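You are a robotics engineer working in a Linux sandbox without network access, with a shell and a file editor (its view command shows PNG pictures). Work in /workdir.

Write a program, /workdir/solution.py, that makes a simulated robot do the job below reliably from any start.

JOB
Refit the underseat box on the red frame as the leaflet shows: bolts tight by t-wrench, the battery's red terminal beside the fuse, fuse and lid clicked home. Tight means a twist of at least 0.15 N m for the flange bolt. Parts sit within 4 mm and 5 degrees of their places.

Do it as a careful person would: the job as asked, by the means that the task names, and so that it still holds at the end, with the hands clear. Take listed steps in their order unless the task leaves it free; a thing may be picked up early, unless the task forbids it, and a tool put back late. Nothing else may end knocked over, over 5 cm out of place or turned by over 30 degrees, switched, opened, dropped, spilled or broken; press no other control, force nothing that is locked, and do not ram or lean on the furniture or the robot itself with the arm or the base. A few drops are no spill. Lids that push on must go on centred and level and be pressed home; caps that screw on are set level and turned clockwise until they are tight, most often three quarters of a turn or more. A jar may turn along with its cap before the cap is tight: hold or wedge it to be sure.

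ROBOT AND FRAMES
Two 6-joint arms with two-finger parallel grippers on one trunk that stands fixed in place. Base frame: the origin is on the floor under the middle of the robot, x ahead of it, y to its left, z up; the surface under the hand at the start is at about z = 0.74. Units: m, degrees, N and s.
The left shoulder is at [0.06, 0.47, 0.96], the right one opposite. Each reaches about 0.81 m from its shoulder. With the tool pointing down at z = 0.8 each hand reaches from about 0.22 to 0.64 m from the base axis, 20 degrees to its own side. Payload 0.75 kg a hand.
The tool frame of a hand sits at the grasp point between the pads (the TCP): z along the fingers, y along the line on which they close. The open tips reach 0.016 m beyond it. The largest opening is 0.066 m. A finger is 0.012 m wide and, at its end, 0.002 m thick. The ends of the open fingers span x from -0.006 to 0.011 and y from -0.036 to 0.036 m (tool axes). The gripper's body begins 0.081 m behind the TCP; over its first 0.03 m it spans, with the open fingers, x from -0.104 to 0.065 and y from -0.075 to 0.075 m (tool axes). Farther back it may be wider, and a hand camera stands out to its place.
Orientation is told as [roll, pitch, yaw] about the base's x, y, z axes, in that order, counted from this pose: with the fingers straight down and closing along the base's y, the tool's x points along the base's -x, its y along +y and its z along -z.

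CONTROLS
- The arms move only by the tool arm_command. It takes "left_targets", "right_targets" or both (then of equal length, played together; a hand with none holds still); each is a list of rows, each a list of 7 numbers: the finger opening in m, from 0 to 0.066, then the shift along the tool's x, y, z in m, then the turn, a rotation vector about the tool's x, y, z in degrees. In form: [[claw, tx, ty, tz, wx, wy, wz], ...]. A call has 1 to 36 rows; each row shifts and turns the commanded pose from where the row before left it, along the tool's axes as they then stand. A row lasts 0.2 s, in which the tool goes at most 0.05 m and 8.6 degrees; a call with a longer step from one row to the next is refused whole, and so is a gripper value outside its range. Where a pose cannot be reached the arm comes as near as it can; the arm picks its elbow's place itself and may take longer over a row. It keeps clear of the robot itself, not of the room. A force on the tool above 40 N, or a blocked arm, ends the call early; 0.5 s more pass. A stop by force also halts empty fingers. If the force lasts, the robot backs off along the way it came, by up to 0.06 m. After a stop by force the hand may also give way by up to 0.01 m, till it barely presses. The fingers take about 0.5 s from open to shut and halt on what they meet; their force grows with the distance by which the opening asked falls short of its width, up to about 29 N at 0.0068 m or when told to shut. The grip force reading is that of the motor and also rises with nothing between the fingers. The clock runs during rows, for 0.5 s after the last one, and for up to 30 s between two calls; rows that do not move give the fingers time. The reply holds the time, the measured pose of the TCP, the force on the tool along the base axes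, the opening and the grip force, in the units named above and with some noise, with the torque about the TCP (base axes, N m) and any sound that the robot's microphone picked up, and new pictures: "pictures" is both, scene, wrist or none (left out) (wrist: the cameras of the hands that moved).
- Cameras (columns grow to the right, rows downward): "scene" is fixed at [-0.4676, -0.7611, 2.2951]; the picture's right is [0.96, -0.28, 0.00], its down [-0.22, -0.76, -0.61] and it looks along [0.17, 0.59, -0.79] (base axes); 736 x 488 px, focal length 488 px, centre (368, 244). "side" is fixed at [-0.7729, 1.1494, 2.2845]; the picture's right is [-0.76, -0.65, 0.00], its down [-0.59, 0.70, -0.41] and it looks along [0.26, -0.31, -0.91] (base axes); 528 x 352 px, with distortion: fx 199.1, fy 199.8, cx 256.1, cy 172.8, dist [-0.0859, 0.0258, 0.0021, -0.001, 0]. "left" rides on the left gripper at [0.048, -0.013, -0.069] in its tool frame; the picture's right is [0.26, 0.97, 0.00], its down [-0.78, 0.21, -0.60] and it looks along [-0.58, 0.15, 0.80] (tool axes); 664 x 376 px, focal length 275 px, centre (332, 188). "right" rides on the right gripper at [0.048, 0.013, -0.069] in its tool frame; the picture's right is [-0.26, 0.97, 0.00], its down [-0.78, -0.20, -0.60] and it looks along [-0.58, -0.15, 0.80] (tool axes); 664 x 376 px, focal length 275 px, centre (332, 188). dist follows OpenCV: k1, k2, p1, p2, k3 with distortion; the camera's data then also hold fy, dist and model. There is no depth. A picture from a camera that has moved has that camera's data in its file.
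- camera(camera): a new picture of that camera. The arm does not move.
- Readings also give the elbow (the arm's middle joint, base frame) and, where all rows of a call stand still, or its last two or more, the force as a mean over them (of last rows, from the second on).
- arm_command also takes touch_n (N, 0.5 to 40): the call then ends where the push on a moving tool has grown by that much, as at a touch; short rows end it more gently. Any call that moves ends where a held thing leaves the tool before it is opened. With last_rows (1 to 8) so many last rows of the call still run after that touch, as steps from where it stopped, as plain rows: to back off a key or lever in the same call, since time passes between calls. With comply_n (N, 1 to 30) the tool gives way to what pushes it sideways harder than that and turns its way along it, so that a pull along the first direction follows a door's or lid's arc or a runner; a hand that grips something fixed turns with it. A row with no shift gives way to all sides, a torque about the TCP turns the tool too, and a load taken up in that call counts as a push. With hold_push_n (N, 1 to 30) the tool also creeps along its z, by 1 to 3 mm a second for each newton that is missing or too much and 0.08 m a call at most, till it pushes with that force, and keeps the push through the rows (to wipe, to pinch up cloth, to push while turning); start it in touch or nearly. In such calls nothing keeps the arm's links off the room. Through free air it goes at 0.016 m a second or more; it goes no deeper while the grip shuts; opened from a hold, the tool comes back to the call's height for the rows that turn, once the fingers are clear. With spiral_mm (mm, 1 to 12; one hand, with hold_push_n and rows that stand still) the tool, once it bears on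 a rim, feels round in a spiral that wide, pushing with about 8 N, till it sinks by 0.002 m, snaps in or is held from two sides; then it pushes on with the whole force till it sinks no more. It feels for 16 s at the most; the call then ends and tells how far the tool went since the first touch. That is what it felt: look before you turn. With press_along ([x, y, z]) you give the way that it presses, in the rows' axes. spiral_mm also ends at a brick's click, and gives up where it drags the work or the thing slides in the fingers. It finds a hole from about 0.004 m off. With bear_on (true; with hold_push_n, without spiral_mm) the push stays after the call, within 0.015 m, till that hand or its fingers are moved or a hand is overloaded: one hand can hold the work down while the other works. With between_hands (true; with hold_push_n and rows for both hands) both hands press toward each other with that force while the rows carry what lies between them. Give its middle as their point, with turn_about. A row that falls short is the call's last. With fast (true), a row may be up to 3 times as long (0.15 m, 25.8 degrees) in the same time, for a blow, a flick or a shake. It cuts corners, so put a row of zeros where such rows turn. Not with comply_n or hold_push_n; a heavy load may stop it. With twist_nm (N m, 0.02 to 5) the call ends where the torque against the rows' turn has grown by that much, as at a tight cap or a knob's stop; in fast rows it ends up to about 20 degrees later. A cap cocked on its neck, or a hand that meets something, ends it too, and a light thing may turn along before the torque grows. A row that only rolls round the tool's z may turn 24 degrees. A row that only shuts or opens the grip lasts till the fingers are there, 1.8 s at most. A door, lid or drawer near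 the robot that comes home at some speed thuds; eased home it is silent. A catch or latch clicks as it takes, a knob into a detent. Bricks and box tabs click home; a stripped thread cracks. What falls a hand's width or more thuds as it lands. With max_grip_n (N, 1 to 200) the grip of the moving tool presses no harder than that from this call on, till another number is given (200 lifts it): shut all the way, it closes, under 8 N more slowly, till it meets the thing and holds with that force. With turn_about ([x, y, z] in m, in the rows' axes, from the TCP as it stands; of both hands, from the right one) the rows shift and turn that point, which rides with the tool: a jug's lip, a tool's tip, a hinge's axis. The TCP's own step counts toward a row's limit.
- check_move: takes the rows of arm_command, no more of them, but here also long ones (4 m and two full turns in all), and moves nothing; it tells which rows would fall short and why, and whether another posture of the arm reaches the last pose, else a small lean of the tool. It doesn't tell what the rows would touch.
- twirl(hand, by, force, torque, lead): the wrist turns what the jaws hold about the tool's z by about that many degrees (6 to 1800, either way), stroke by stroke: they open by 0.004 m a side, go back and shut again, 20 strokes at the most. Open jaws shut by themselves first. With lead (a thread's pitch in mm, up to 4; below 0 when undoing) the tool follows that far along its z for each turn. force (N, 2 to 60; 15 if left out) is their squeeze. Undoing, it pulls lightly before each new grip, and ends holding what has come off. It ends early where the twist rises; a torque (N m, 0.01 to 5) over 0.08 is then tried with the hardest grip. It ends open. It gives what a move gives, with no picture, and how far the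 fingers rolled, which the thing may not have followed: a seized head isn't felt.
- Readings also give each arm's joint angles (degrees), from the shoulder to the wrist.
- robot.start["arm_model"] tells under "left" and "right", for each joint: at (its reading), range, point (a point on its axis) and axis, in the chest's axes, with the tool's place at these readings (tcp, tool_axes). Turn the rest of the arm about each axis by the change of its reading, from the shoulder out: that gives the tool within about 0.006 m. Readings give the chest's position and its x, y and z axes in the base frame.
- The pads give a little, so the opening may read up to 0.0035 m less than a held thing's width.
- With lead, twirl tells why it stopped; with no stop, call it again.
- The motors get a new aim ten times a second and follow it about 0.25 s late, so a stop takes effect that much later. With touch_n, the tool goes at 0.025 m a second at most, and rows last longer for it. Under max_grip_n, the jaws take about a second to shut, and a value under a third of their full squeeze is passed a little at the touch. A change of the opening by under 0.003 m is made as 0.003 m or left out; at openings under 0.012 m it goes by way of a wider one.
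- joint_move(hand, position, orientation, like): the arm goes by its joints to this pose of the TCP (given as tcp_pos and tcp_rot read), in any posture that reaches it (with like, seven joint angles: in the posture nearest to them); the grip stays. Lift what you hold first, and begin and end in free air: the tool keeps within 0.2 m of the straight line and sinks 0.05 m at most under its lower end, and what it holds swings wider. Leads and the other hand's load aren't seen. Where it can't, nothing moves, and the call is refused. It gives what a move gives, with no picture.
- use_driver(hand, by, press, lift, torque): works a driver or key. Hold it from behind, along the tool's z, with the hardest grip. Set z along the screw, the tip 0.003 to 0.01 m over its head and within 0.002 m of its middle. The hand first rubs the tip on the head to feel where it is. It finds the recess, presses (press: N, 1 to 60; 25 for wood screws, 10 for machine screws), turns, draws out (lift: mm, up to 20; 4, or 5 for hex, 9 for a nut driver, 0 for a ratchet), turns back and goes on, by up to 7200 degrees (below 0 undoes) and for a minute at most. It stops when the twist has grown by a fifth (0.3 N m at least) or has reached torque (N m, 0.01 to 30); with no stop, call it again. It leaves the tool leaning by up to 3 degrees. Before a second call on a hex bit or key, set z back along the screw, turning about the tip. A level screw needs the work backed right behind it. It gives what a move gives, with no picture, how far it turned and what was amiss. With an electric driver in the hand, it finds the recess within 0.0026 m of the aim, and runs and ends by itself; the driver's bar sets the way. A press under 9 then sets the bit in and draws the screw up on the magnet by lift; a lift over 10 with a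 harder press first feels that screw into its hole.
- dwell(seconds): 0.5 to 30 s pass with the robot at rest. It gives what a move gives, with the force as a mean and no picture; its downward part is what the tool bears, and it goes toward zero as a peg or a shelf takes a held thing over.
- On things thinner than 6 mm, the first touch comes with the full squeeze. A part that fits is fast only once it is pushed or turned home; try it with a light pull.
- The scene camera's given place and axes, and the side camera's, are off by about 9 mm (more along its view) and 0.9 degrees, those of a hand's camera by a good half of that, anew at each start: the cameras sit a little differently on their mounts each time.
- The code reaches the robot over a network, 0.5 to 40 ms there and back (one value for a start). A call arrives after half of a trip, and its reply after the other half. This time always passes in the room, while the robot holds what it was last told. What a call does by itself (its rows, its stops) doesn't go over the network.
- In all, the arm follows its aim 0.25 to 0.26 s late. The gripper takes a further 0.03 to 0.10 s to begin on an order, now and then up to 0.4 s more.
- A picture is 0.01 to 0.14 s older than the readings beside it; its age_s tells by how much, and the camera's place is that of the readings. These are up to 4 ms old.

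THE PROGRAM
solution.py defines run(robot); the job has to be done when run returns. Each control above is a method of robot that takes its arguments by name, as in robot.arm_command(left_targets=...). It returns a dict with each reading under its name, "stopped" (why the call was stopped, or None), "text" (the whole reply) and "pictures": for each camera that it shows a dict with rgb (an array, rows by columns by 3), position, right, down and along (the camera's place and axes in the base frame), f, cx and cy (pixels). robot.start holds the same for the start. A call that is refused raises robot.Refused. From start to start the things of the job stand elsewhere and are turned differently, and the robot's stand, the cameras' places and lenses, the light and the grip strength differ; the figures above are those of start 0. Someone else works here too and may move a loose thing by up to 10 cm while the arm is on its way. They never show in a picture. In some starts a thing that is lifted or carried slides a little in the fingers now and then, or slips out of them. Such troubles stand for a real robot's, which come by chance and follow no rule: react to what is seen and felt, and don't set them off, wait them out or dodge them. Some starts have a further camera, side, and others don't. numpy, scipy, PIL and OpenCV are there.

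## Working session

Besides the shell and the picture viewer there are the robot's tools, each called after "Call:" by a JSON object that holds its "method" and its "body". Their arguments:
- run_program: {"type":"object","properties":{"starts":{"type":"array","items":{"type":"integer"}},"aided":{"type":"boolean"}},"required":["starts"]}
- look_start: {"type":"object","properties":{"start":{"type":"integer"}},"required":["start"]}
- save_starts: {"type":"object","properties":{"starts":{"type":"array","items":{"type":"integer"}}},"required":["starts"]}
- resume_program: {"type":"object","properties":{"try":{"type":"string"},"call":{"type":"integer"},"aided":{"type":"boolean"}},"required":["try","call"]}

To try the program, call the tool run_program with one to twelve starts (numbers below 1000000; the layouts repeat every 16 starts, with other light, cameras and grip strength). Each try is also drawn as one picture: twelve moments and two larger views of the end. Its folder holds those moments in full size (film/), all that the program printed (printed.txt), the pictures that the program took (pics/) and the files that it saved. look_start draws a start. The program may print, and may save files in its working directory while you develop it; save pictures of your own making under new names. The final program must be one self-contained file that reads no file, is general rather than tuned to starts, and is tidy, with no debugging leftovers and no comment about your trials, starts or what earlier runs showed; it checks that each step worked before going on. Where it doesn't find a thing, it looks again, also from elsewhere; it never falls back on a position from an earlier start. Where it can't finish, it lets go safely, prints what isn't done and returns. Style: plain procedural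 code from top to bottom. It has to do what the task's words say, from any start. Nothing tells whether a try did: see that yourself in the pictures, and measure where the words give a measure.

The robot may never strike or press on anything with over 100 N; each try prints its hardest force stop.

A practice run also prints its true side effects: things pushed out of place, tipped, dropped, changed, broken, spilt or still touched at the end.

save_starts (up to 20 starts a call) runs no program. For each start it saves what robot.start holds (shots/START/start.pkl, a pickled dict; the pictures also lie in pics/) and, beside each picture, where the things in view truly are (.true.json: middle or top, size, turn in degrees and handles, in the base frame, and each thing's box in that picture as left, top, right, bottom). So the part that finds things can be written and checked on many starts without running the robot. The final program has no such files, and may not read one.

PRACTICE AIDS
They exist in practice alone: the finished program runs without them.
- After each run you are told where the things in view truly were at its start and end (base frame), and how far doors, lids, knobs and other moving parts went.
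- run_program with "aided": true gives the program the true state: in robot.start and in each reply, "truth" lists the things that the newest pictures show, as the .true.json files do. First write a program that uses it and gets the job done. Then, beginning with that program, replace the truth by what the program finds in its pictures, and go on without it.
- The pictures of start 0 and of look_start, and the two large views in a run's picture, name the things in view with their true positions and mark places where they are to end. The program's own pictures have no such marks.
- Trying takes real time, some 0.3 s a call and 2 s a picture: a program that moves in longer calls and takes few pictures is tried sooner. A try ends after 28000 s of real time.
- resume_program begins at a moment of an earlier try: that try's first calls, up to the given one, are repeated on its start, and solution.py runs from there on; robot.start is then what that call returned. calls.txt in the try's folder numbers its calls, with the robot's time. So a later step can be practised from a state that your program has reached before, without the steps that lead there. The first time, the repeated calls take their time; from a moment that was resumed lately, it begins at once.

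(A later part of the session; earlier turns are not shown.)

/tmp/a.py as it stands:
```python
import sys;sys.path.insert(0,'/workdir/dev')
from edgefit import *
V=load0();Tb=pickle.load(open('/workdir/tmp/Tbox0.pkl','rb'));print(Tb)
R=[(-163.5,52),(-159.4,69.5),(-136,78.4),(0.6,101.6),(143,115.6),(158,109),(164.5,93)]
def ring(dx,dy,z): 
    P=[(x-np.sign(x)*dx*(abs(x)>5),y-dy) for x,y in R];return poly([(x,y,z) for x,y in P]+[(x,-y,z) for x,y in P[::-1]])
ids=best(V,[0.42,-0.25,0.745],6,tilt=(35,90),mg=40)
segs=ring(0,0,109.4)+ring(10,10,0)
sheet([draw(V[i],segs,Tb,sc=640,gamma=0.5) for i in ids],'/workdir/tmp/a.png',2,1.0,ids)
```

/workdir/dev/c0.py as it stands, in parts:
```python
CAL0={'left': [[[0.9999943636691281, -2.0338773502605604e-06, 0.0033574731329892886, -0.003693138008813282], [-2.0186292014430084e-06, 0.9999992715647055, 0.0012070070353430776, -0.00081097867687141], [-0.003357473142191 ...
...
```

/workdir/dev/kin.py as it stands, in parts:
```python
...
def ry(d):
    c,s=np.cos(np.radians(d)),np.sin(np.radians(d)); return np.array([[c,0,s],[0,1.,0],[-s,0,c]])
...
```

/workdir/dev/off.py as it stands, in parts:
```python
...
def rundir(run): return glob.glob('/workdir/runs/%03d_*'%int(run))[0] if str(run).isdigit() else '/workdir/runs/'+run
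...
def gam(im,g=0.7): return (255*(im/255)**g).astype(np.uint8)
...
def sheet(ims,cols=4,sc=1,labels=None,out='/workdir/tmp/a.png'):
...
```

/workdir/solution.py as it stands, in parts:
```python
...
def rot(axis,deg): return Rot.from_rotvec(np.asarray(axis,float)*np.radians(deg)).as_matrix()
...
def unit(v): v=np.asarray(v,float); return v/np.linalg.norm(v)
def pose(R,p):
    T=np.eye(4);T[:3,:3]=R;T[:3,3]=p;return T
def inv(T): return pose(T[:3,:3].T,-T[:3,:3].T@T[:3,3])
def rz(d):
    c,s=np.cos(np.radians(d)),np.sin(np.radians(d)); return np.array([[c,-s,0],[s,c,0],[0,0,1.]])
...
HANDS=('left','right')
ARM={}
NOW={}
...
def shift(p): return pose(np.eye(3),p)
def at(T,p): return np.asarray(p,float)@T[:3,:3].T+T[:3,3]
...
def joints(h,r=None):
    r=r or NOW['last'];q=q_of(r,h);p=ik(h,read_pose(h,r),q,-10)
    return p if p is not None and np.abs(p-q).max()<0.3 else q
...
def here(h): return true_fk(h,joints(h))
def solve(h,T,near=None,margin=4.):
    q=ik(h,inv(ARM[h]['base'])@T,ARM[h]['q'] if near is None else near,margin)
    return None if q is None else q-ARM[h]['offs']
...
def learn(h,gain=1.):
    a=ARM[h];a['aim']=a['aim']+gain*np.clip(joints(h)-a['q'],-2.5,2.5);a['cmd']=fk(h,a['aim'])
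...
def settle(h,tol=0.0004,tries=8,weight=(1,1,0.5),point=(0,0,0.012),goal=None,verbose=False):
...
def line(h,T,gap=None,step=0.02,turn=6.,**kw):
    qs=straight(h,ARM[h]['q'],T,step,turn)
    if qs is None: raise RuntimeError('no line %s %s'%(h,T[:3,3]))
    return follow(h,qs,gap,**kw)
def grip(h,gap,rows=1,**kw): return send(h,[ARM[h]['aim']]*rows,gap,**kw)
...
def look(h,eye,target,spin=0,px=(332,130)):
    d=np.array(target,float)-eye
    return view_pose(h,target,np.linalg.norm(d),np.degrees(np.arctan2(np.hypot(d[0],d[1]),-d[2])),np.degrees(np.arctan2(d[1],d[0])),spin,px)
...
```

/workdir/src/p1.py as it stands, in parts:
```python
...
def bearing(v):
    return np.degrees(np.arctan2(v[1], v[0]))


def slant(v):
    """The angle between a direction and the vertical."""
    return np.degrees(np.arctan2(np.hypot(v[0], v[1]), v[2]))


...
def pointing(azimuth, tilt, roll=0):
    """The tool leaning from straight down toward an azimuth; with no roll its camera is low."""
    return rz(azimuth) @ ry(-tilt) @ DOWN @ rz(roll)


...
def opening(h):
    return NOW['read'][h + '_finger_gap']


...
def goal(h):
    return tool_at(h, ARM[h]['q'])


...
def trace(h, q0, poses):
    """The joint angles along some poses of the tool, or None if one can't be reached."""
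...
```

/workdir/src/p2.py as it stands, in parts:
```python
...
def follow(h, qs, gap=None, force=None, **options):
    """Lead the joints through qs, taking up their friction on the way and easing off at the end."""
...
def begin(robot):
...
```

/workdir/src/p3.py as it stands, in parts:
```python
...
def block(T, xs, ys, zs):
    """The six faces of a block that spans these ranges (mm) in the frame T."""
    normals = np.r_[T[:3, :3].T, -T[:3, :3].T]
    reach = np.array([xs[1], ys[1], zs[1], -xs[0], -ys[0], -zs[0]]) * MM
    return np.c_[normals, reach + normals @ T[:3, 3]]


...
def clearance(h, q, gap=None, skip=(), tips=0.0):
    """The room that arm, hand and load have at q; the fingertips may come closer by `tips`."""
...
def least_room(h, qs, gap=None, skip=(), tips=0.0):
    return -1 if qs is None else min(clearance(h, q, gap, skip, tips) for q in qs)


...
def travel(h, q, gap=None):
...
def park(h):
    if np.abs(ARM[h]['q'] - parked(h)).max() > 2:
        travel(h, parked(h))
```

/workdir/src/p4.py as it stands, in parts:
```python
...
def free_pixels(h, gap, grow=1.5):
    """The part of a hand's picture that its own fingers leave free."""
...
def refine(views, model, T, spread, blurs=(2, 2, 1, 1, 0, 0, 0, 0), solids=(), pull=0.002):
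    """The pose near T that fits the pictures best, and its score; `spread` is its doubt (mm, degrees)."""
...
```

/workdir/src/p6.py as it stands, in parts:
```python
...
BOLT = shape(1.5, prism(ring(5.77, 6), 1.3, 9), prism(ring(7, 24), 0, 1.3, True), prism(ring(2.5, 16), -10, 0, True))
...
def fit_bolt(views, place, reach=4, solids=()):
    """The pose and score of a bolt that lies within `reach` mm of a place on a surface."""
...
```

View /workdir/tmp/a.png

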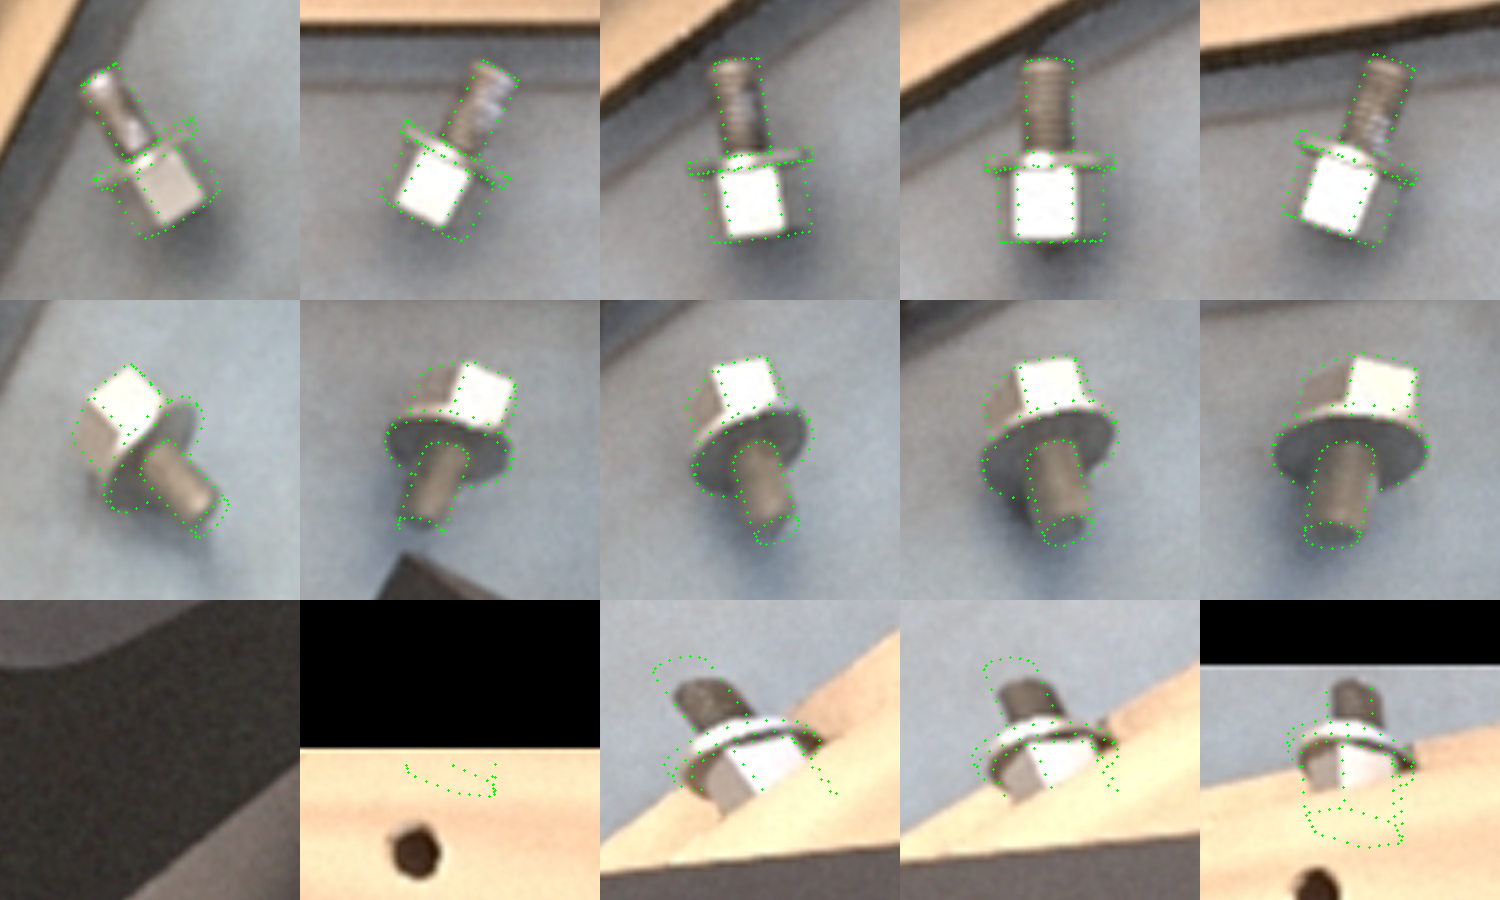

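View /workdir/tmp/b.png

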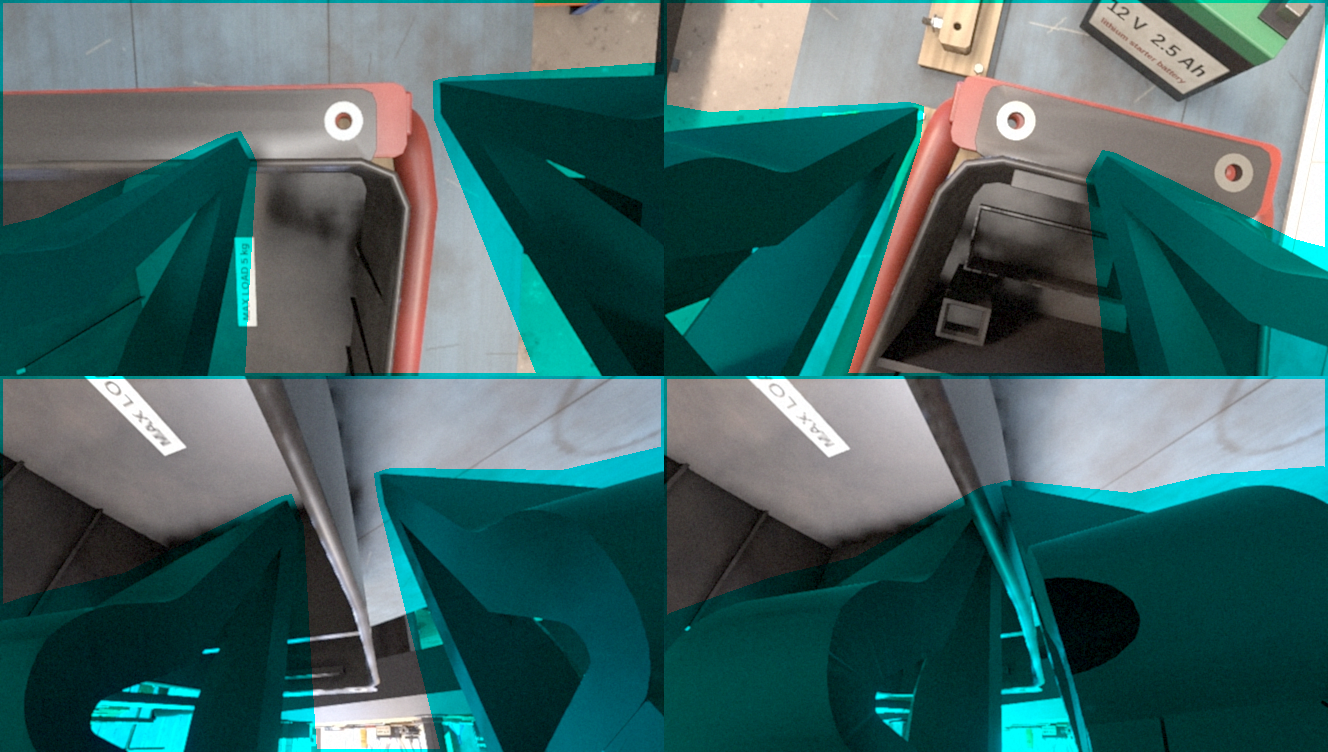

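```bash
cd /workdir; cat > dev/mk.sh <<'E'
#!/bin/bash
# usage: mk.sh [dev modules...]  -> solution.py = src/p*.py + dev modules
cd /workdir; f=""; for a in "$@"; do f="$f dev/$a.py"; done; cat src/p*.py $f > solution.py; python -c "import ast;ast.parse(open('solution.py').read())"
E
cat > dev/dbg.py <<'E'
import pickle,time,traceback
np.set_printoptions(suppress=True,linewidth=200,precision=3)
LOG=[];PICS=[];SEEN=set()
_call,_snap=call,snap
def call(control,**kw):
    r=_call(control,**kw)
    if 'truth' in r: NOW['truth']=r['truth']
    for l in r['text'].split('\n'):
        k=l.split(':')[0]
        if not any(s in k for s in('_tcp','_force','_torque','_gap','_joint','_elbow','chest','allow a turn','mean force','age_s','camera','picture','taken','stops so far')) and k!='t' and l.strip(): print('   [%d %s] %s'%(len(LOG)+1,control,l[:300]))
    LOG.append((control,kw,{k:v for k,v in r.items() if k not in('pictures',)}))
    return r
def snap(h):
    v=_snap(h);v['call']=len(LOG);v['truth']=NOW.get('truth');v['t']=NOW['read']['t'];v['other']=joints(OTHER[h]);PICS.append(v);return v
def dump():
    pickle.dump(dict(log=LOG,pics=[{k:x for k,x in v.items() if isinstance(k,str) and k!='free'} for v in PICS],arm=ARM,world=WORLD,now={k:v for k,v in NOW.items() if k!='robot'}),open('log.pkl','wb'))
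def desc(T): return '%s tilt %.1f az %.1f yaw %.1f'%((T[:3,3]*1000).round(1),slant(T[:3,2]),bearing(T[:3,2]),bearing(T[:3,0]))
def show(tag,h):
    r=NOW['read'];print('[%d]'%len(LOG),tag,'t',r['t'],'pad',(at(here(h),PAD)*1000).round(1),'miss',((at(here(h),PAD)-at(goal(h),PAD))*1000).round(1),'dq',(joints(h)-ARM[h]['q']).round(1),'F',r[h+'_wrist_force'],'M',r[h+'_ft_torque'],'gap',r[h+'_finger_gap'],r[h+'_finger_force'])
def tell(*names):
    for t in NOW.get('truth') or []:
        if any(n in t['name'] for n in names): print('   truth',t['name'],t['centre'],t['yaw'],t['tilt'],{k:v for k,v in t.items() if k not in('name','centre','yaw','tilt','size','box','foot_top_z')})
E
cat > dev/w0.py <<'E'
FRAME0=pose(rz(-90),[0.4938,0.0475,0.74])
def world0():
    for h in HANDS: ARM[h]['base'],ARM[h]['offsets'],ARM[h]['mount']=[np.array(a) for a in CAL0[h]]
    F=FRAME0;I=np.eye(4)
    WORLD['frame']=[block(F,(-200,-160),(-78,78),(0,124)),block(F,(160,200),(-112,112),(0,124)),block(F,(-205,205),(-135,135),(0,12))]+[block(F@shift([0,s*0.1,0])@pose(rz(s*a)),xs,sorted((-4*s,22*s)),(0,124)) for s in(1,-1) for a,xs in((5.6,(0,170)),(9.6,(-170,0)))]+[block(F,(-58,-53),(-90,90),(0,114))]
    WORLD['rack']=[block(I,(357,417),(286,496),(740,748)),block(I,(373,401),(303,445),(740,761.5))]
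    WORLD['stand']=[block(I,(366,426),(503,571),(740,750)),block(I,(378,414),(519,555),(740,797))]
    WORLD['wrench']=[block(I,(391,401),(532,542),(790,913)),block(I,(306,486),(532,542),(903,913))]
    WORLD['battery']=[block(pose(rz(-114),[0.5455,0.349,0.74]),(-20,20),(-57,57),(0,94))]
    WORLD['lid']=[block(pose(rz(169),[0.598,0.503,0.74]),(-53,53),(-87,87),(0,4)),block(pose(rz(169),[0.598,0.503,0.74]),(15,25),(-26,26),(0,19))]
    WORLD['fuse']=[block(shift([0.308,0.22,0.74]),(-20,20),(-20,20),(0,17))]
    WORLD['room']=[block(I,(690,900),(160,610),(740,1010)),block(I,(-600,510),(-1000,-620),(0,2000)),block(I,(-100,100),(-330,330),(0,1100))]
E
head -1 dev/c0.py > dev/c1.py
cat >> src/p6.py <<'E'


def tool_on(R, point, pad=PAD):
    """The pose of a tool that is turned by R and has its pads at a point."""
    return pose(R, point - R @ pad)


def facing(direction, closing):
    """The turn of a tool that points along a direction and closes along another."""
    z = unit(direction)
    y = unit(closing - z * (z @ closing))
    return np.c_[np.cross(y, z), y, z]


def lowered(T, floor):
    """A tool's pose, moved along its fingers until their tips are at the height `floor`."""
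    return T @ up((floor - at(T, FINGER[:6])[:, 2].min()) / T[2, 2])


def pinch(h, T, gap, rise=0.03):
    """Go to T from above with the fingers open by `gap`, shut them and give their opening."""
    travel(h, solve(h, up(rise) @ T, solve(h, T)), gap)
    line(h, up(0.008) @ T, step=0.008)
    learn(h)
    settle(h, PAD, at(T, PAD) + 0.008 * Z)
    line(h, T, step=0.003)
    settle(h, PAD, at(T, PAD), 0.0007, (1, 1, 0.7), 3)
    return grip(h, 0)
E
cat > dev/e9.py <<'E'
def run(robot):
    begin(robot);world0()
    try:
        park('right');h='left'
        c=np.array([0.4316,0.4125,0.74])
        V=look(h,c+0.007*Z,0.14,2);B,s=fit_bolt(V,c);print(desc(B),s)
        axis=unit(B[:3,2]*[1,1,0]);across=np.cross(Z,axis);opts=[]
        for lean,flip in product((0,-15,15,-30,30),(1,-1)):
            T=lowered(tool_on(facing(-rot(across,lean)@Z,flip*across),at(B,[0,0,0.003])),0.7405);q=solve(h,T)
            if q is not None: opts.append((min(clearance(h,q,0.024,tips=0.02),0.015)-abs(lean)*1e-5,lean,flip,T));print(lean,flip,q.round(),opts[-1][0])
        T=max(opts,key=lambda o:o[0])[3]
        print('gap',pinch(h,T,0.024));show('pinch',h);v=snap(h);tell('bolt')
        G=inv(here(h))@B
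        line(h,up(0.04)@T);snap(h);tell('bolt')
        S=pose(rz(100-bearing(axis))@B[:3,:3],[0.30,0.03,B[2,3]])
        T=S@inv(G);travel(h,solve(h,up(0.03)@T));line(h,T,step=0.005);settle(h,PAD,at(T,PAD),0.001,(0.3,0.3,1));show('lay',h)
        grip(h,0.024);snap(h);line(h,up(0.04)@T,step=0.01);v=snap(h);tell('bolt')
        c=S[:3,3]*[1,1,0]+0.74*Z
        B,s=fit_bolt([v]+look(h,c+0.007*Z,0.13,1),c,8);print(desc(B),s)
        axis=unit(B[:3,2]*[1,1,0]);across=np.cross(Z,axis)
        R=pointing(bearing(-axis),43,180)
        T=lowered(tool_on(R,at(B,[0,0,0.005])),0.7403);q=solve(h,T);print(q,clearance(h,q,0.024,tips=0.02))
        print('gap',pinch(h,T,0.024));show('pinch',h);v=snap(h);tell('bolt')
        G=inv(here(h))@B;print('in hand',desc(G))
        line(h,up(0.04)@T);v=snap(h);tell('bolt')
        B,s=refine([v],BOLT,v['tool']@G,[1,1,1,5,5,5]);G=inv(v['tool'])@B;print('in hand',desc(G),s)
        travel(h,solve(h,pose(pointing(-60,60),[0.42,0.1,0.98])))
        v=snap(h)
        for w in look('right',at(here(h)@G,[0,0,0]),0.14,2,tilts=(60,75,90,105)): pass
        print('G',G.tolist())
    finally: dump()
E
dev/mk.sh dbg c1 w0 e9
```

```text
(no output)
```

Call:
{"method": "resume_program", "body": {"try": "015_start0", "call": 31, "aided": true}}

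```text
start 0: the program ran to its end; ended at 120 s after 56 calls; force stops 0; side effects: tub bolt is still touched; picture: runs/018_start0/film.png
truly, at the start (base frame, m): underseat box middle [0.55, -0.319, 0.795], turned -29.0 degrees; slim battery middle [0.544, 0.352, 0.787], turned -114.0 degrees; flange bolt middle [0.442, 0.474, 0.747], turned -140.0 degrees; flange bolt middle [0.388, 0.484, 0.755], turned -108.0 degrees; flange bolt middle [0.429, 0.415, 0.747], turned 37.0 degrees; fuse block middle [0.307, 0.223, 0.748], turned -166.0 degrees; battery lid middle [0.597, 0.506, 0.749], turned 169.0 degrees; short t-wrench middle [0.395, 0.54, 0.83], turned 0.0 degrees; leaflet middle [0.794, 0.387, 0.873], turned -88.0 degrees
truly, at the end (base frame, m): underseat box middle [0.496, 0.05, 0.809], turned -90.0 degrees; slim battery middle [0.544, 0.352, 0.787], turned -114.0 degrees; flange bolt middle [0.388, 0.484, 0.755], turned -108.0 degrees; flange bolt middle [0.426, 0.095, 0.964], turned 89.0 degrees; fuse block middle [0.307, 0.223, 0.748], turned -166.0 degrees; battery lid middle [0.597, 0.506, 0.749], turned 169.0 degrees
[431.3 412.4 747. ] tilt 107.2 az -29.2 yaw 87.6 0.19076344822568717
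0 1 [ -9.  29. 113.   1.  39.  21.] 0.015
0 -1 [  -9.   28.  114.    1.   38. -159.] 0.007508202129033081
-15 1 [ -6.  24. 125. -18.  19.  42.] 0.014849999999999999
-15 -1 [  -6.   24.  126.  -19.   18. -137.] 0.014849999999999999
15 1 [-12.  36. 100.   7.  59.  15.] -0.009933998403503414
15 -1 [ -11.   35.  101.    7.   58. -165.] -0.009490553114665252
-30 1 [ -2.  24. 135.  68. -14. -41.] 0.0147
-30 -1 [  -1.   24.  136. -115.   16.  -38.] 0.012204464167090279
30 1 [-13.  46.  85.   9.  79.  13.] -0.016350672104238462
30 -1 [ -13.   45.   87.    9.   78. -167.] -0.014694247078064026
gap 0.0126
[22] pinch t 67.7 pad [434.9 410.5 745.3] miss [ 0.1 -0.1  0. ] dq [ 0.  -0.   0.1 -0.1 -0.1  0.1] F [-1.2, -0.3, 0.6] M [0.04, -0.1, -0.04] gap 0.0126 29.3
   truth flange bolt [0.442, 0.474, 0.747] -140.0 106 {}
   truth flange bolt [0.43, 0.416, 0.748] 37.0 106 {}
   truth flange bolt [0.442, 0.474, 0.747] -140.0 106 {}
   truth flange bolt [0.427, 0.416, 0.784] 36.0 106 {}
   truth flange bolt [0.363, 0.324, 0.755] 79.0 92 {}
[35] lay t 86.5 pad [294.2  31.  745.9] miss [0. 0. 0.] dq [0. 0. 0. 0. 0. 0.] F [-4.7, 5.7, 0.6] M [-0.42, -0.55, 0.06] gap 0.0126 29.3
   truth flange bolt [0.296, 0.029, 0.747] 166.0 106 {}
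[294.7  26.7 747.3] tilt 103.9 az 101.7 yaw -145.5 0.24101477753307934
[ -55.274   36.092  117.326 -130.016   21.217  -28.814] 0.008074065569033291
gap 0.0126
[47] pinch t 103.6 pad [293.3  32.1 746.5] miss [ 0.1 -0.   0.1] dq [ 0.  -0.  -0.   0.1 -0.  -0.1] F [-0.7, -0.1, -0.2] M [0.13, -0.02, 0.05] gap 0.0126 28.5
   truth flange bolt [0.295, 0.029, 0.748] 168.0 106 {}
in hand [ 7.4 -0.3 15.2] tilt 119.0 az 179.7 yaw 130.0
   truth flange bolt [0.296, 0.027, 0.787] 168.0 106 {}
in hand [ 7.   0.4 15.2] tilt 113.4 az 178.9 yaw 124.5 0.3584826567991385
G [[-0.337726216635532, 0.20842452225187397, -0.9178781079866366, 0.006982601371038566], [0.49056612069184596, 0.8712315827629478, 0.017332351996258908, 0.00044849746454306283], [0.803296883988979, -0.44442631303788427, -0.39648375559807014, 0.015167749360984861], [0.0, 0.0, 0.0, 1.0]]
```

```bash
cd /workdir/dev; cat >> off.py <<'E'
def load(run):
    D=pickle.load(open(rundir(run)+'/log.pkl','rb'));ARM.update(D['arm']);WORLD.clear();WORLD.update(D['world']);NOW.update(D['now'])
    for v in D['pics']: v['free']=free_pixels(v['hand'],v['gap'])
    return D['pics'],D['log']
E
cat > sh.py <<'E'
from off import *
V,L=load(sys.argv[1])
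sel=sys.argv[2] if len(sys.argv)>2 else ':'
if ':' in sel: V=eval('V[%s]'%sel)
elif '-' in sel: a,b=map(int,sel.split('-'));V=[v for v in V if a<=v['call']<=b]
else: V=[v for c in sel.split(',') for v in V if v['call']==int(c)]
cols=int(sys.argv[3]) if len(sys.argv)>3 else 3
sc=float(sys.argv[4]) if len(sys.argv)>4 else 0.75
crop=eval(sys.argv[5]) if len(sys.argv)>5 else (0,664,0,376)
sheet([gam(v['rgb'][crop[2]:crop[3],crop[0]:crop[1]]) for v in V],cols,sc,['%d %s'%(v['call'],v['hand'][0]) for v in V])
E
python sh.py 18 2: 4 1.8 230,440,40,240
```

```text
(no output)
```

View /workdir/tmp/a.png

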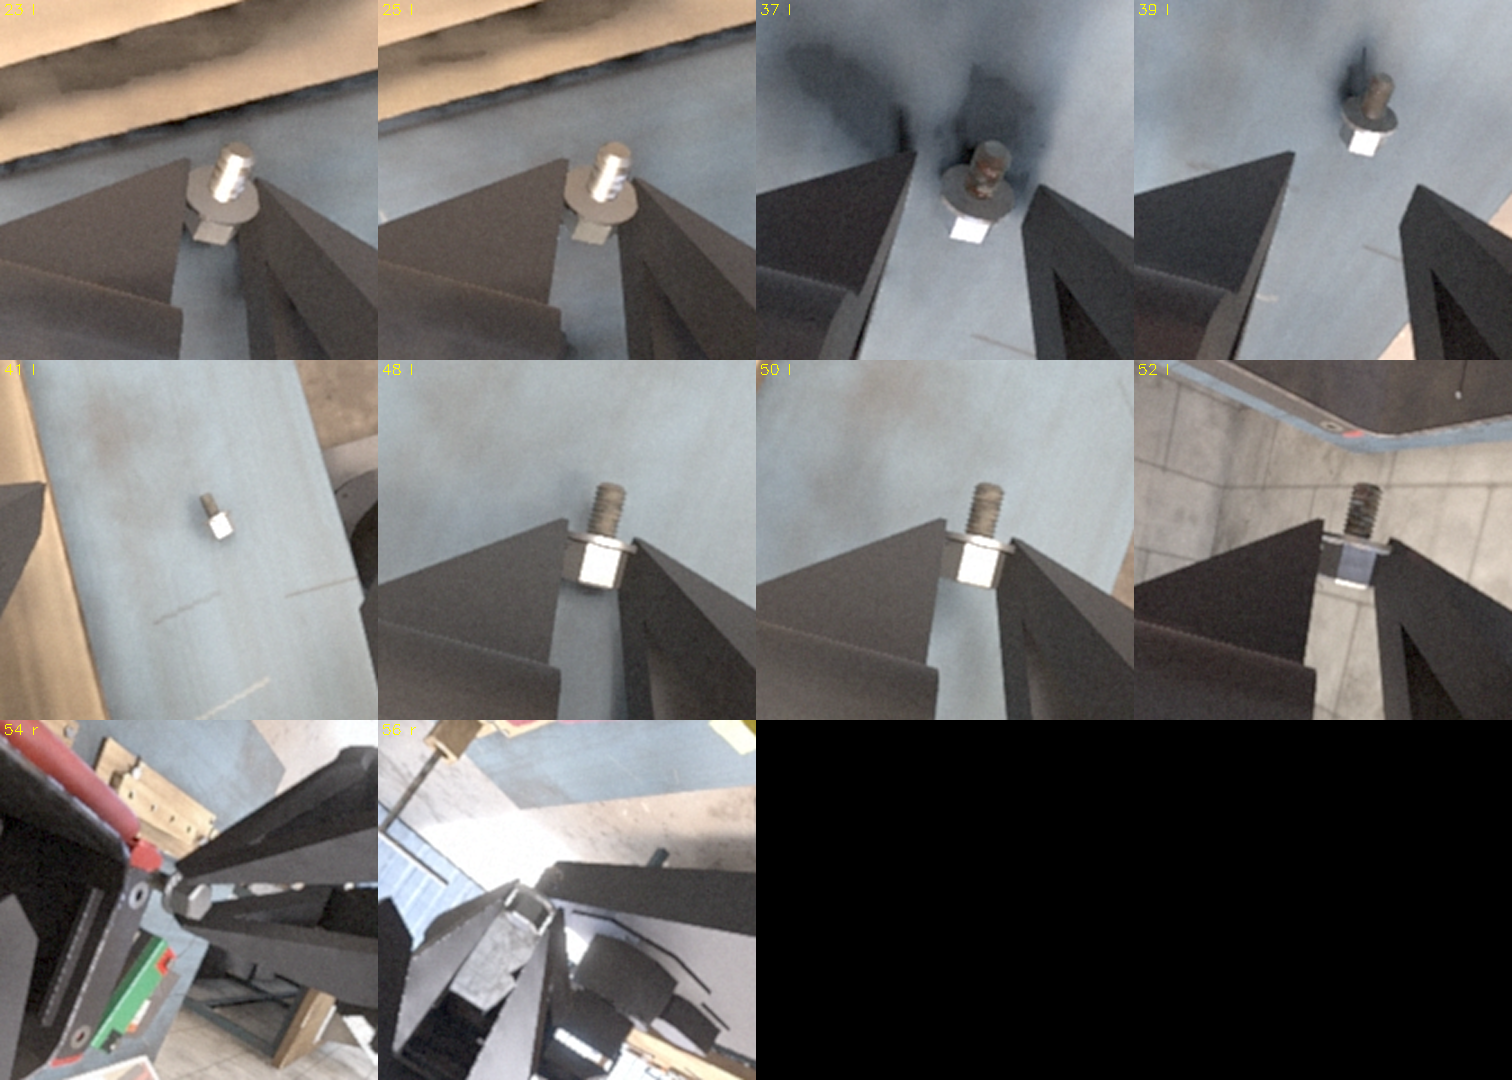

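```bash
cd /workdir; cat > dev/e10.py <<'E'
def run(robot):
    begin(robot);world0()
    try:
        h='left';ARM[h]['gap']=0
        G=pose(ry(-119),[0.0072,0.0003,0.0152]);tip=at(G,[0,0,-0.0097])
        collar=np.array([0.4477,0.2291,0.864]);hole=np.array([0.4449,0.2299,0.8588])
        R=pointing(-50,61);print((R@G[:3,2]))
        T=tool_on(R,collar,tip)
        look('right',collar,0.17,1,tilts=(60,70))
        travel(h,solve(h,up(0.03)@T));snap(h)
        line(h,up(0.004)@T,step=0.008);learn(h);settle(h,tip,collar+0.004*Z,0.0004)
        def st(tag):
            show(tag,h);print('   tip',((at(here(h),tip)-collar)*1000).round(1));snap(h);tell('bolt','box');snap('right')
        st('hover')
        line(h,up(-0.004)@T,step=0.003);st('in 4')
        line(h,up(-0.008)@T,step=0.003);st('in 8')
        T=tool_on(R,hole,tip)
        for k in(2,4,7):
            follow(h,[solve(h,up(-0.002)@T)],force=np.array([-0.4,0.1,-0.3])*k);st('drag %d'%k)
    finally: dump()
E
dev/mk.sh dbg c1 w0 e10
```

```text
(no output)
```

Call:
{"method": "resume_program", "body": {"try": "018_start0", "call": 82, "aided": true}}

```text
start 0: the program ran to its end; ended at 139 s after 32 calls; force stops 0; side effects: tub bolt is still touched; picture: runs/019_start0/film.png
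truly, at the start (base frame, m): underseat box middle [0.55, -0.319, 0.795], turned -29.0 degrees; slim battery middle [0.544, 0.352, 0.787], turned -114.0 degrees; flange bolt middle [0.442, 0.474, 0.747], turned -140.0 degrees; flange bolt middle [0.388, 0.484, 0.755], turned -108.0 degrees; flange bolt middle [0.429, 0.415, 0.747], turned 37.0 degrees; fuse block middle [0.307, 0.223, 0.748], turned -166.0 degrees; battery lid middle [0.597, 0.506, 0.749], turned 169.0 degrees; short t-wrench middle [0.395, 0.54, 0.83], turned 0.0 degrees; leaflet middle [0.794, 0.387, 0.873], turned -88.0 degrees
truly, at the end (base frame, m): underseat box middle [0.496, 0.05, 0.809], turned -90.0 degrees; slim battery middle [0.544, 0.352, 0.787], turned -114.0 degrees; flange bolt middle [0.445, 0.232, 0.869], turned 98.0 degrees; flange bolt middle [0.363, 0.324, 0.755], turned 79.0 degrees; fuse block middle [0.307, 0.223, 0.748], turned -166.0 degrees; battery lid middle [0.597, 0.506, 0.749], turned 169.0 degrees; short t-wrench middle [0.395, 0.54, 0.83], turned 0.0 degrees; leaflet middle [0.794, 0.387, 0.873], turned -88.0 degrees
[ 0. -0.  1.]
[15] hover t 132.2 pad [446.5 229.4 882.4] miss [0. 0. 0.] dq [0. 0. 0. 0. 0. 0.] F [0.4, 0.1, -0.5] M [0.16, 0.08, 0.13] gap 0.0126 28.7
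   tip [-0.5  0.1  3.2]
   truth underseat box [0.496, 0.05, 0.809] -90.0 0 {}
   truth flange bolt [0.442, 0.474, 0.747] -140.0 106 {}
   truth flange bolt [0.388, 0.484, 0.755] -108.0 100 {}
   truth flange bolt [0.447, 0.232, 0.877] 99.0 2 {}
   truth flange bolt [0.363, 0.324, 0.755] 79.0 92 {}
[18] in 4 t 133.8 pad [445.6 228.3 875.1] miss [-1.5 -1.1 -0.1] dq [-0.1 -0.1  0.   0.5 -0.1 -0.5] F [0.0, 0.2, -0.5] M [-0.16, -0.04, -0.03] gap 0.0126 28.6
   tip [-1.5 -1.1 -4.1]
   truth underseat box [0.496, 0.05, 0.809] -90.0 0 {}
   truth flange bolt [0.388, 0.484, 0.755] -108.0 100 {}
   truth flange bolt [0.445, 0.232, 0.87] 99.0 1 {}
   truth flange bolt [0.363, 0.324, 0.755] 79.0 92 {}
[21] in 8 t 135.2 pad [446.5 228.2 873.8] miss [-0.6 -1.2  2.7] dq [-0.1 -0.4  0.   0.3  0.  -0.1] F [-7.4, 6.6, 5.4] M [-0.08, 0.02, -0.2] gap 0.0126 29.3
   tip [-0.5 -1.2 -5.3]
   truth underseat box [0.496, 0.05, 0.809] -90.0 0 {}
   truth flange bolt [0.445, 0.232, 0.869] 98.0 0 {}
   truth flange bolt [0.363, 0.324, 0.755] 79.0 92 {}
[24] drag 2 t 136.3 pad [445.7 228.5 873.8] miss [ 1.4 -1.7  1.8] dq [-0.2  0.  -0.3 -0.3  0.   0.2] F [9.5, -4.8, -1.7] M [0.15, 0.08, 0.18] gap 0.0126 28.9
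   tip [-1.3 -0.9 -5.4]
   truth underseat box [0.496, 0.05, 0.809] -90.0 0 {}
   truth flange bolt [0.445, 0.232, 0.869] 98.0 0 {}
   truth flange bolt [0.363, 0.324, 0.755] 79.0 92 {}
[27] drag 4 t 137.5 pad [445.3 228.6 873.4] miss [ 1.  -1.6  1.4] dq [-0.2  0.  -0.3  0.  -0.   0.1] F [8.8, -5.1, -2.7] M [-0.33, -0.21, 0.04] gap 0.0126 29.0
   tip [-1.7 -0.8 -5.8]
   truth underseat box [0.496, 0.05, 0.809] -90.0 0 {}
   truth flange bolt [0.445, 0.232, 0.869] 98.0 0 {}
   truth flange bolt [0.363, 0.324, 0.755] 79.0 92 {}
[30] drag 7 t 138.7 pad [445.6 228.7 873.7] miss [ 1.3 -1.5  1.7] dq [-0.  -0.  -0.4  0.6 -0.1 -0. ] F [10.2, -4.6, -1.9] M [-0.41, -0.36, 0.03] gap 0.0126 28.6
   tip [-1.4 -0.7 -5.5]
   truth underseat box [0.496, 0.05, 0.809] -90.0 0 {}
   truth flange bolt [0.445, 0.232, 0.869] 98.0 0 {}
   truth flange bolt [0.363, 0.324, 0.755] 79.0 92 {}
```

```bash
cd /workdir; tail -8 runs/018_start0/calls.txt; head -3 runs/018_start0/calls.txt
```

```text
80 105.2 s arm_command
81 105.2 s camera
82 111.2 s arm_command
83 111.2 s camera
84 115.8 s arm_command
85 115.9 s camera
86 120.2 s arm_command
87 120.2 s camera
1 0.8 s joint_move
2 1.5 s joint_move
3 6.9 s arm_command
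```

```bash
cd /workdir/dev; python sh.py 19 16,17,19,20,22,23,31,32 4 2.4 260,420,60,200
```

```text
(no output)
```

View /workdir/tmp/a.png

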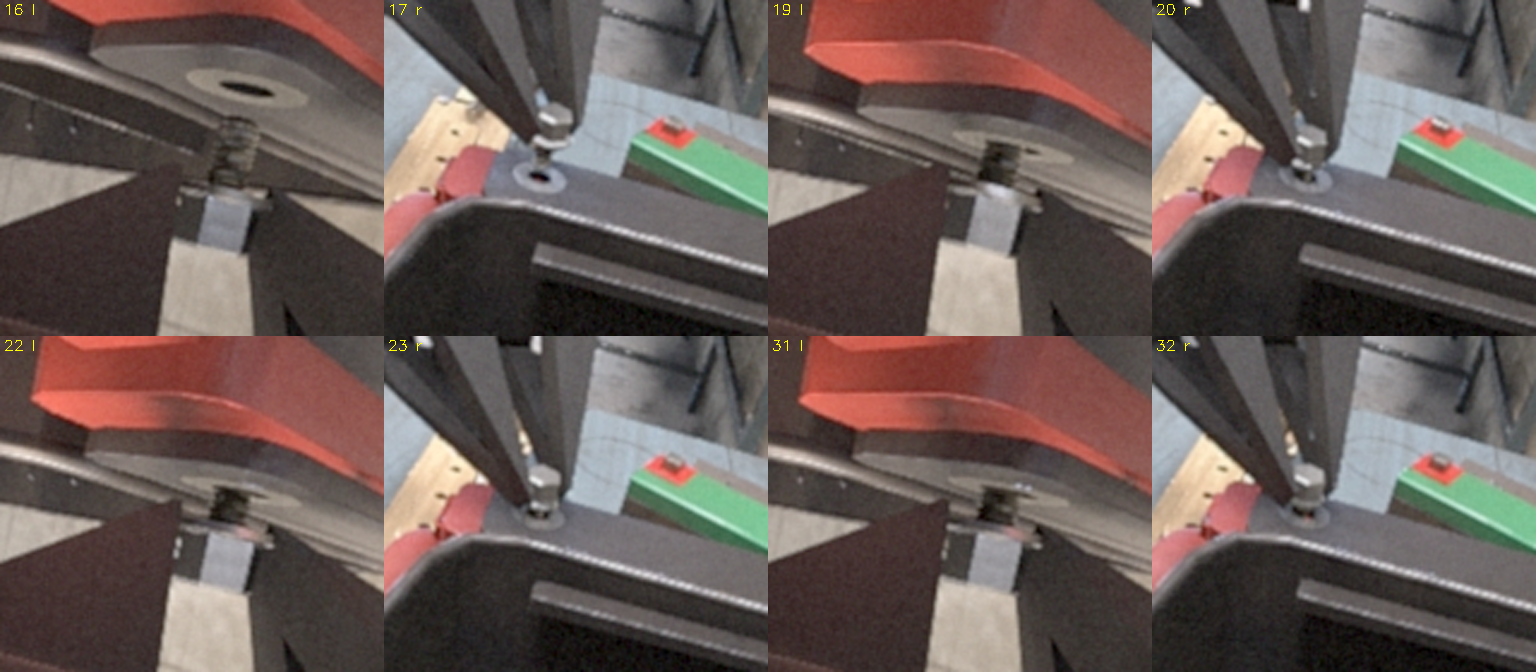

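```bash
cd /workdir; cat > dev/e11.py <<'E'
def run(robot):
    begin(robot);world0()
    try:
        h='left';ARM[h]['gap']=0
        G=pose(ry(-119),[0.0072,0.0003,0.0152]);tip=at(G,[0,0,-0.0097])
        collar=np.array([0.4477,0.2291,0.864]);hole=np.array([0.4455,0.2295,0.8588])
        def st(tag):
            show(tag,h);print('   tip',((at(here(h),tip)-hole)*1000).round(1));snap(h);snap('right')
            for t in NOW['truth']:
                if 'bolt' in t['name'] and t['centre'][2]>0.8 or 'box' in t['name']: print('       ',t['centre'],t['yaw'],t['tilt'],t['foot_top_z'])
        def swing(a0,a1,dz,**k):
            qs=trace(h,ARM[h]['q'],[tool_on(pointing(a,61),hole+Z*dz,tip) for a in np.linspace(a0,a1,int(abs(a1-a0)/6)+2)[1:]])
            print(least_room(h,qs,0.02,('other arm',),0.02));follow(h,qs,**k)
        st('start')
        swing(-50,-90,-0.004);st('turn')
        for i in range(7):
            follow(h,[joints(h)]);grip(h,0.022);st('open')
            swing(-90,-30,0.0);learn(h);settle(h,tip,hole,0.0007,tries=3);st('back')
            grip(h,0);st('shut')
            swing(-30,-90,-0.003);st('turn')
        follow(h,[joints(h)]);grip(h,0.022);line(h,up(0.03)@goal(h));st('end')
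    finally: dump()
E
dev/mk.sh dbg c1 w0 e11
```

```text
(no output)
```

Call:
{"method": "resume_program", "body": {"try": "019_start0", "call": 109, "aided": true}}

```text
start 0: the program crashed; ended at 144 s after 11 calls; force stops 0; side effects: none; picture: runs/020_start0/film.png
truly, at the start (base frame, m): underseat box middle [0.55, -0.319, 0.795], turned -29.0 degrees; slim battery middle [0.544, 0.352, 0.787], turned -114.0 degrees; flange bolt middle [0.442, 0.474, 0.747], turned -140.0 degrees; flange bolt middle [0.388, 0.484, 0.755], turned -108.0 degrees; flange bolt middle [0.429, 0.415, 0.747], turned 37.0 degrees; fuse block middle [0.307, 0.223, 0.748], turned -166.0 degrees; battery lid middle [0.597, 0.506, 0.749], turned 169.0 degrees; short t-wrench middle [0.395, 0.54, 0.83], turned 0.0 degrees; leaflet middle [0.794, 0.387, 0.873], turned -88.0 degrees
truly, at the end (base frame, m): underseat box middle [0.496, 0.05, 0.809], turned -90.0 degrees; slim battery middle [0.544, 0.352, 0.787], turned -114.0 degrees; flange bolt middle [0.388, 0.484, 0.755], turned -108.0 degrees; flange bolt middle [0.445, 0.232, 0.869], turned 58.0 degrees; flange bolt middle [0.363, 0.324, 0.755], turned 79.0 degrees; fuse block middle [0.307, 0.223, 0.748], turned -166.0 degrees; battery lid middle [0.597, 0.506, 0.749], turned 169.0 degrees; short t-wrench middle [0.395, 0.54, 0.83], turned 0.0 degrees; leaflet middle [0.794, 0.387, 0.873], turned -88.0 degrees
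[2] start t 139.0 pad [445.8 228.6 873.7] miss [0.5 0.  0.3] dq [ 0.  -0.  -0.1  0.  -0.  -0.1] F [0.4, 0.5, -1.4] M [-0.23, -0.09, -0.06] gap 0.0126 29.2
   tip [ 1.  -1.2 -0.3]
        [0.496, 0.05, 0.809] -90.0 0 [0.754, 0.864]
        [0.445, 0.232, 0.869] 98.0 0 [0.859, 0.878]
0.0198497663916609
[5] turn t 141.4 pad [445.2 228.2 873.3] miss [ 0.  -1.9  3.3] dq [-0.3 -0.5  0.  -0.1 -0.1 -0.4] F [-5.4, -0.9, 2.0] M [0.1, -0.1, 0.13] gap 0.0126 29.8
   tip [ 0.1 -1.9 -0.7]
        [0.496, 0.05, 0.809] -90.0 0 [0.754, 0.864]
        [0.445, 0.232, 0.869] 58.0 0 [0.859, 0.878]
[9] open t 143.8 pad [445.  228.3 873.2] miss [-0.2  0.1 -0.1] dq [-0.  -0.1  0.1  0.1 -0.1  0. ] F [-1.8, 0.7, -0.6] M [-0.04, 0.08, -0.14] gap 0.0227 0.0
   tip [-0.1 -1.8 -0.8]
        [0.496, 0.05, 0.809] -90.0 0 [0.754, 0.864]
        [0.445, 0.232, 0.869] 58.0 0 [0.859, 0.878]
-1
Traceback (most recent call last):
  File "solution.py", line 789, in run
    swing(-90,-30,0.0);learn(h);settle(h,tip,hole,0.0007,tries=3);st('back')
    ~~~~~^^^^^^^^^^^^^
  File "solution.py", line 784, in swing
    print(least_room(h,qs,0.02,('other arm',),0.02));follow(h,qs,**k)
                                                     ~~~~~~^^^^^^^^^^
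  File "solution.py", line 288, in follow
    for q in qs:
             ^^
TypeError: 'NoneType' object is not iterable
```

```bash
cd /workdir; sed -i 's/swing(-50,-90,/swing(-50,-108,/; s/swing(-90,-30,/swing(-108,-48,/; s/swing(-30,-90,/swing(-48,-108,/' dev/e11.py; dev/mk.sh dbg c1 w0 e11
```

```text
(no output)
```

Call:
{"method": "resume_program", "body": {"try": "019_start0", "call": 109, "aided": true}}

```text
start 0: the program ran to its end; ended at 235 s after 118 calls; force stops 0; side effects: none; picture: runs/021_start0/film.png
truly, at the start (base frame, m): underseat box middle [0.55, -0.319, 0.795], turned -29.0 degrees; slim battery middle [0.544, 0.352, 0.787], turned -114.0 degrees; flange bolt middle [0.442, 0.474, 0.747], turned -140.0 degrees; flange bolt middle [0.388, 0.484, 0.755], turned -108.0 degrees; flange bolt middle [0.429, 0.415, 0.747], turned 37.0 degrees; fuse block middle [0.307, 0.223, 0.748], turned -166.0 degrees; battery lid middle [0.597, 0.506, 0.749], turned 169.0 degrees; short t-wrench middle [0.395, 0.54, 0.83], turned 0.0 degrees; leaflet middle [0.794, 0.387, 0.873], turned -88.0 degrees
truly, at the end (base frame, m): underseat box middle [0.496, 0.05, 0.809], turned -90.0 degrees; slim battery middle [0.544, 0.352, 0.787], turned -114.0 degrees; flange bolt middle [0.388, 0.484, 0.755], turned -108.0 degrees; flange bolt middle [0.445, 0.232, 0.867], turned 12.0 degrees; flange bolt middle [0.363, 0.324, 0.755], turned 79.0 degrees; fuse block middle [0.307, 0.223, 0.748], turned -166.0 degrees; battery lid middle [0.597, 0.506, 0.749], turned 169.0 degrees; short t-wrench middle [0.395, 0.54, 0.83], turned 0.0 degrees; leaflet middle [0.794, 0.387, 0.873], turned -88.0 degrees
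1.1, -0.3, 0.3] M [-0.04, -0.05, 0.14] gap 0.0227 0.1
   tip [ 0.2  0.7 -0.8]
        [0.496, 0.05, 0.809] -90.0 0 [0.754, 0.864]
        [0.445, 0.232, 0.868] 107.0 0 [0.858, 0.877]
0.021956599827495534
[89] back t 212.4 pad [445.  229.9 874.2] miss [0. 0. 0.] dq [0. 0. 0. 0. 0. 0.] F [3.6, -0.3, -3.2] M [-0.12, -0.05, 0.04] gap 0.0227 0.1
   tip [0.2 0.2 0.2]
        [0.496, 0.05, 0.809] -90.0 0 [0.754, 0.864]
        [0.445, 0.232, 0.868] 107.0 0 [0.858, 0.877]
[92] shut t 213.6 pad [444.8 229.3 874.2] miss [-0.2 -0.6  0. ] dq [-0.1 -0.  -0.   0.  -0.1 -0.1] F [3.7, -1.6, 0.2] M [0.2, 0.03, 0.07] gap 0.0126 29.0
   tip [-0.  -0.4  0.2]
        [0.496, 0.05, 0.809] -90.0 0 [0.754, 0.864]
        [0.445, 0.232, 0.868] 107.0 0 [0.858, 0.877]
0.02084976639166068
[95] turn t 216.8 pad [445.5 230.2 873.7] miss [ 0.1 -0.   2.7] dq [ 0.1 -0.4  0.4 -0.4 -0.1  0.1] F [-0.8, -1.8, 0.3] M [-0.14, -0.02, 0.07] gap 0.0126 28.9
   tip [ 0.1 -0.1 -0.3]
        [0.496, 0.05, 0.809] -90.0 0 [0.754, 0.864]
        [0.445, 0.232, 0.868] 47.0 0 [0.858, 0.877]
[99] open t 219.5 pad [445.5 230.2 873.7] miss [-0. -0.  0.] dq [-0.   0.  -0.1  0.1  0.1 -0.1] F [-1.6, -0.4, 0.2] M [-0.03, -0.06, 0.14] gap 0.0227 0.1
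   tip [ 0.1 -0.1 -0.3]
        [0.496, 0.05, 0.809] -90.0 0 [0.754, 0.864]
        [0.445, 0.232, 0.868] 47.0 0 [0.858, 0.877]
0.021956599827495534
[105] back t 226.1 pad [443.4 229.8 874.1] miss [0. 0. 0.] dq [0. 0. 0. 0. 0. 0.] F [2.4, -0.7, -3.9] M [-0.22, -0.13, -0.07] gap 0.0227 0.0
   tip [-1.4  0.1  0.1]
        [0.496, 0.05, 0.809] -90.0 0 [0.754, 0.864]
        [0.445, 0.232, 0.868] 47.0 0 [0.858, 0.877]
[108] shut t 227.3 pad [443.  232.  872.6] miss [-0.4  2.2 -1.4] dq [ 0.4  0.   0.2  0.5  0.1 -0.4] F [-3.3, 3.8, 0.3] M [0.01, 0.15, 0.08] gap 0.0115 29.2
   tip [-2.   2.3 -1.3]
        [0.496, 0.05, 0.809] -90.0 0 [0.754, 0.864]
        [0.445, 0.232, 0.868] 40.0 0 [0.858, 0.877]
0.02084976639166068
[111] turn t 230.5 pad [447.6 235.7 872.6] miss [2.2 5.5 1.6] dq [ 0.8 -0.4  0.4 -0.1 -0.1  0. ] F [-4.9, 1.6, 0.2] M [0.05, -0.03, 0.19] gap 0.0088 29.0
   tip [ 2.2  5.5 -1.4]
        [0.496, 0.05, 0.809] -90.0 0 [0.754, 0.864]
        [0.445, 0.232, 0.867] 12.0 0 [0.858, 0.877]
[116] end t 234.6 pad [445.3 235.8 901.7] miss [-2.3  0.1 -0.9] dq [-0.  -0.   0.4 -0.   0.1  0.2] F [0.4, -0.3, -2.9] M [-0.02, -0.03, 0.12] gap 0.022 0.0
   tip [-0.2  5.6 27.7]
        [0.496, 0.05, 0.809] -90.0 0 [0.754, 0.864]
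        [0.445, 0.232, 0.867] 12.0 0 [0.858, 0.877]
```

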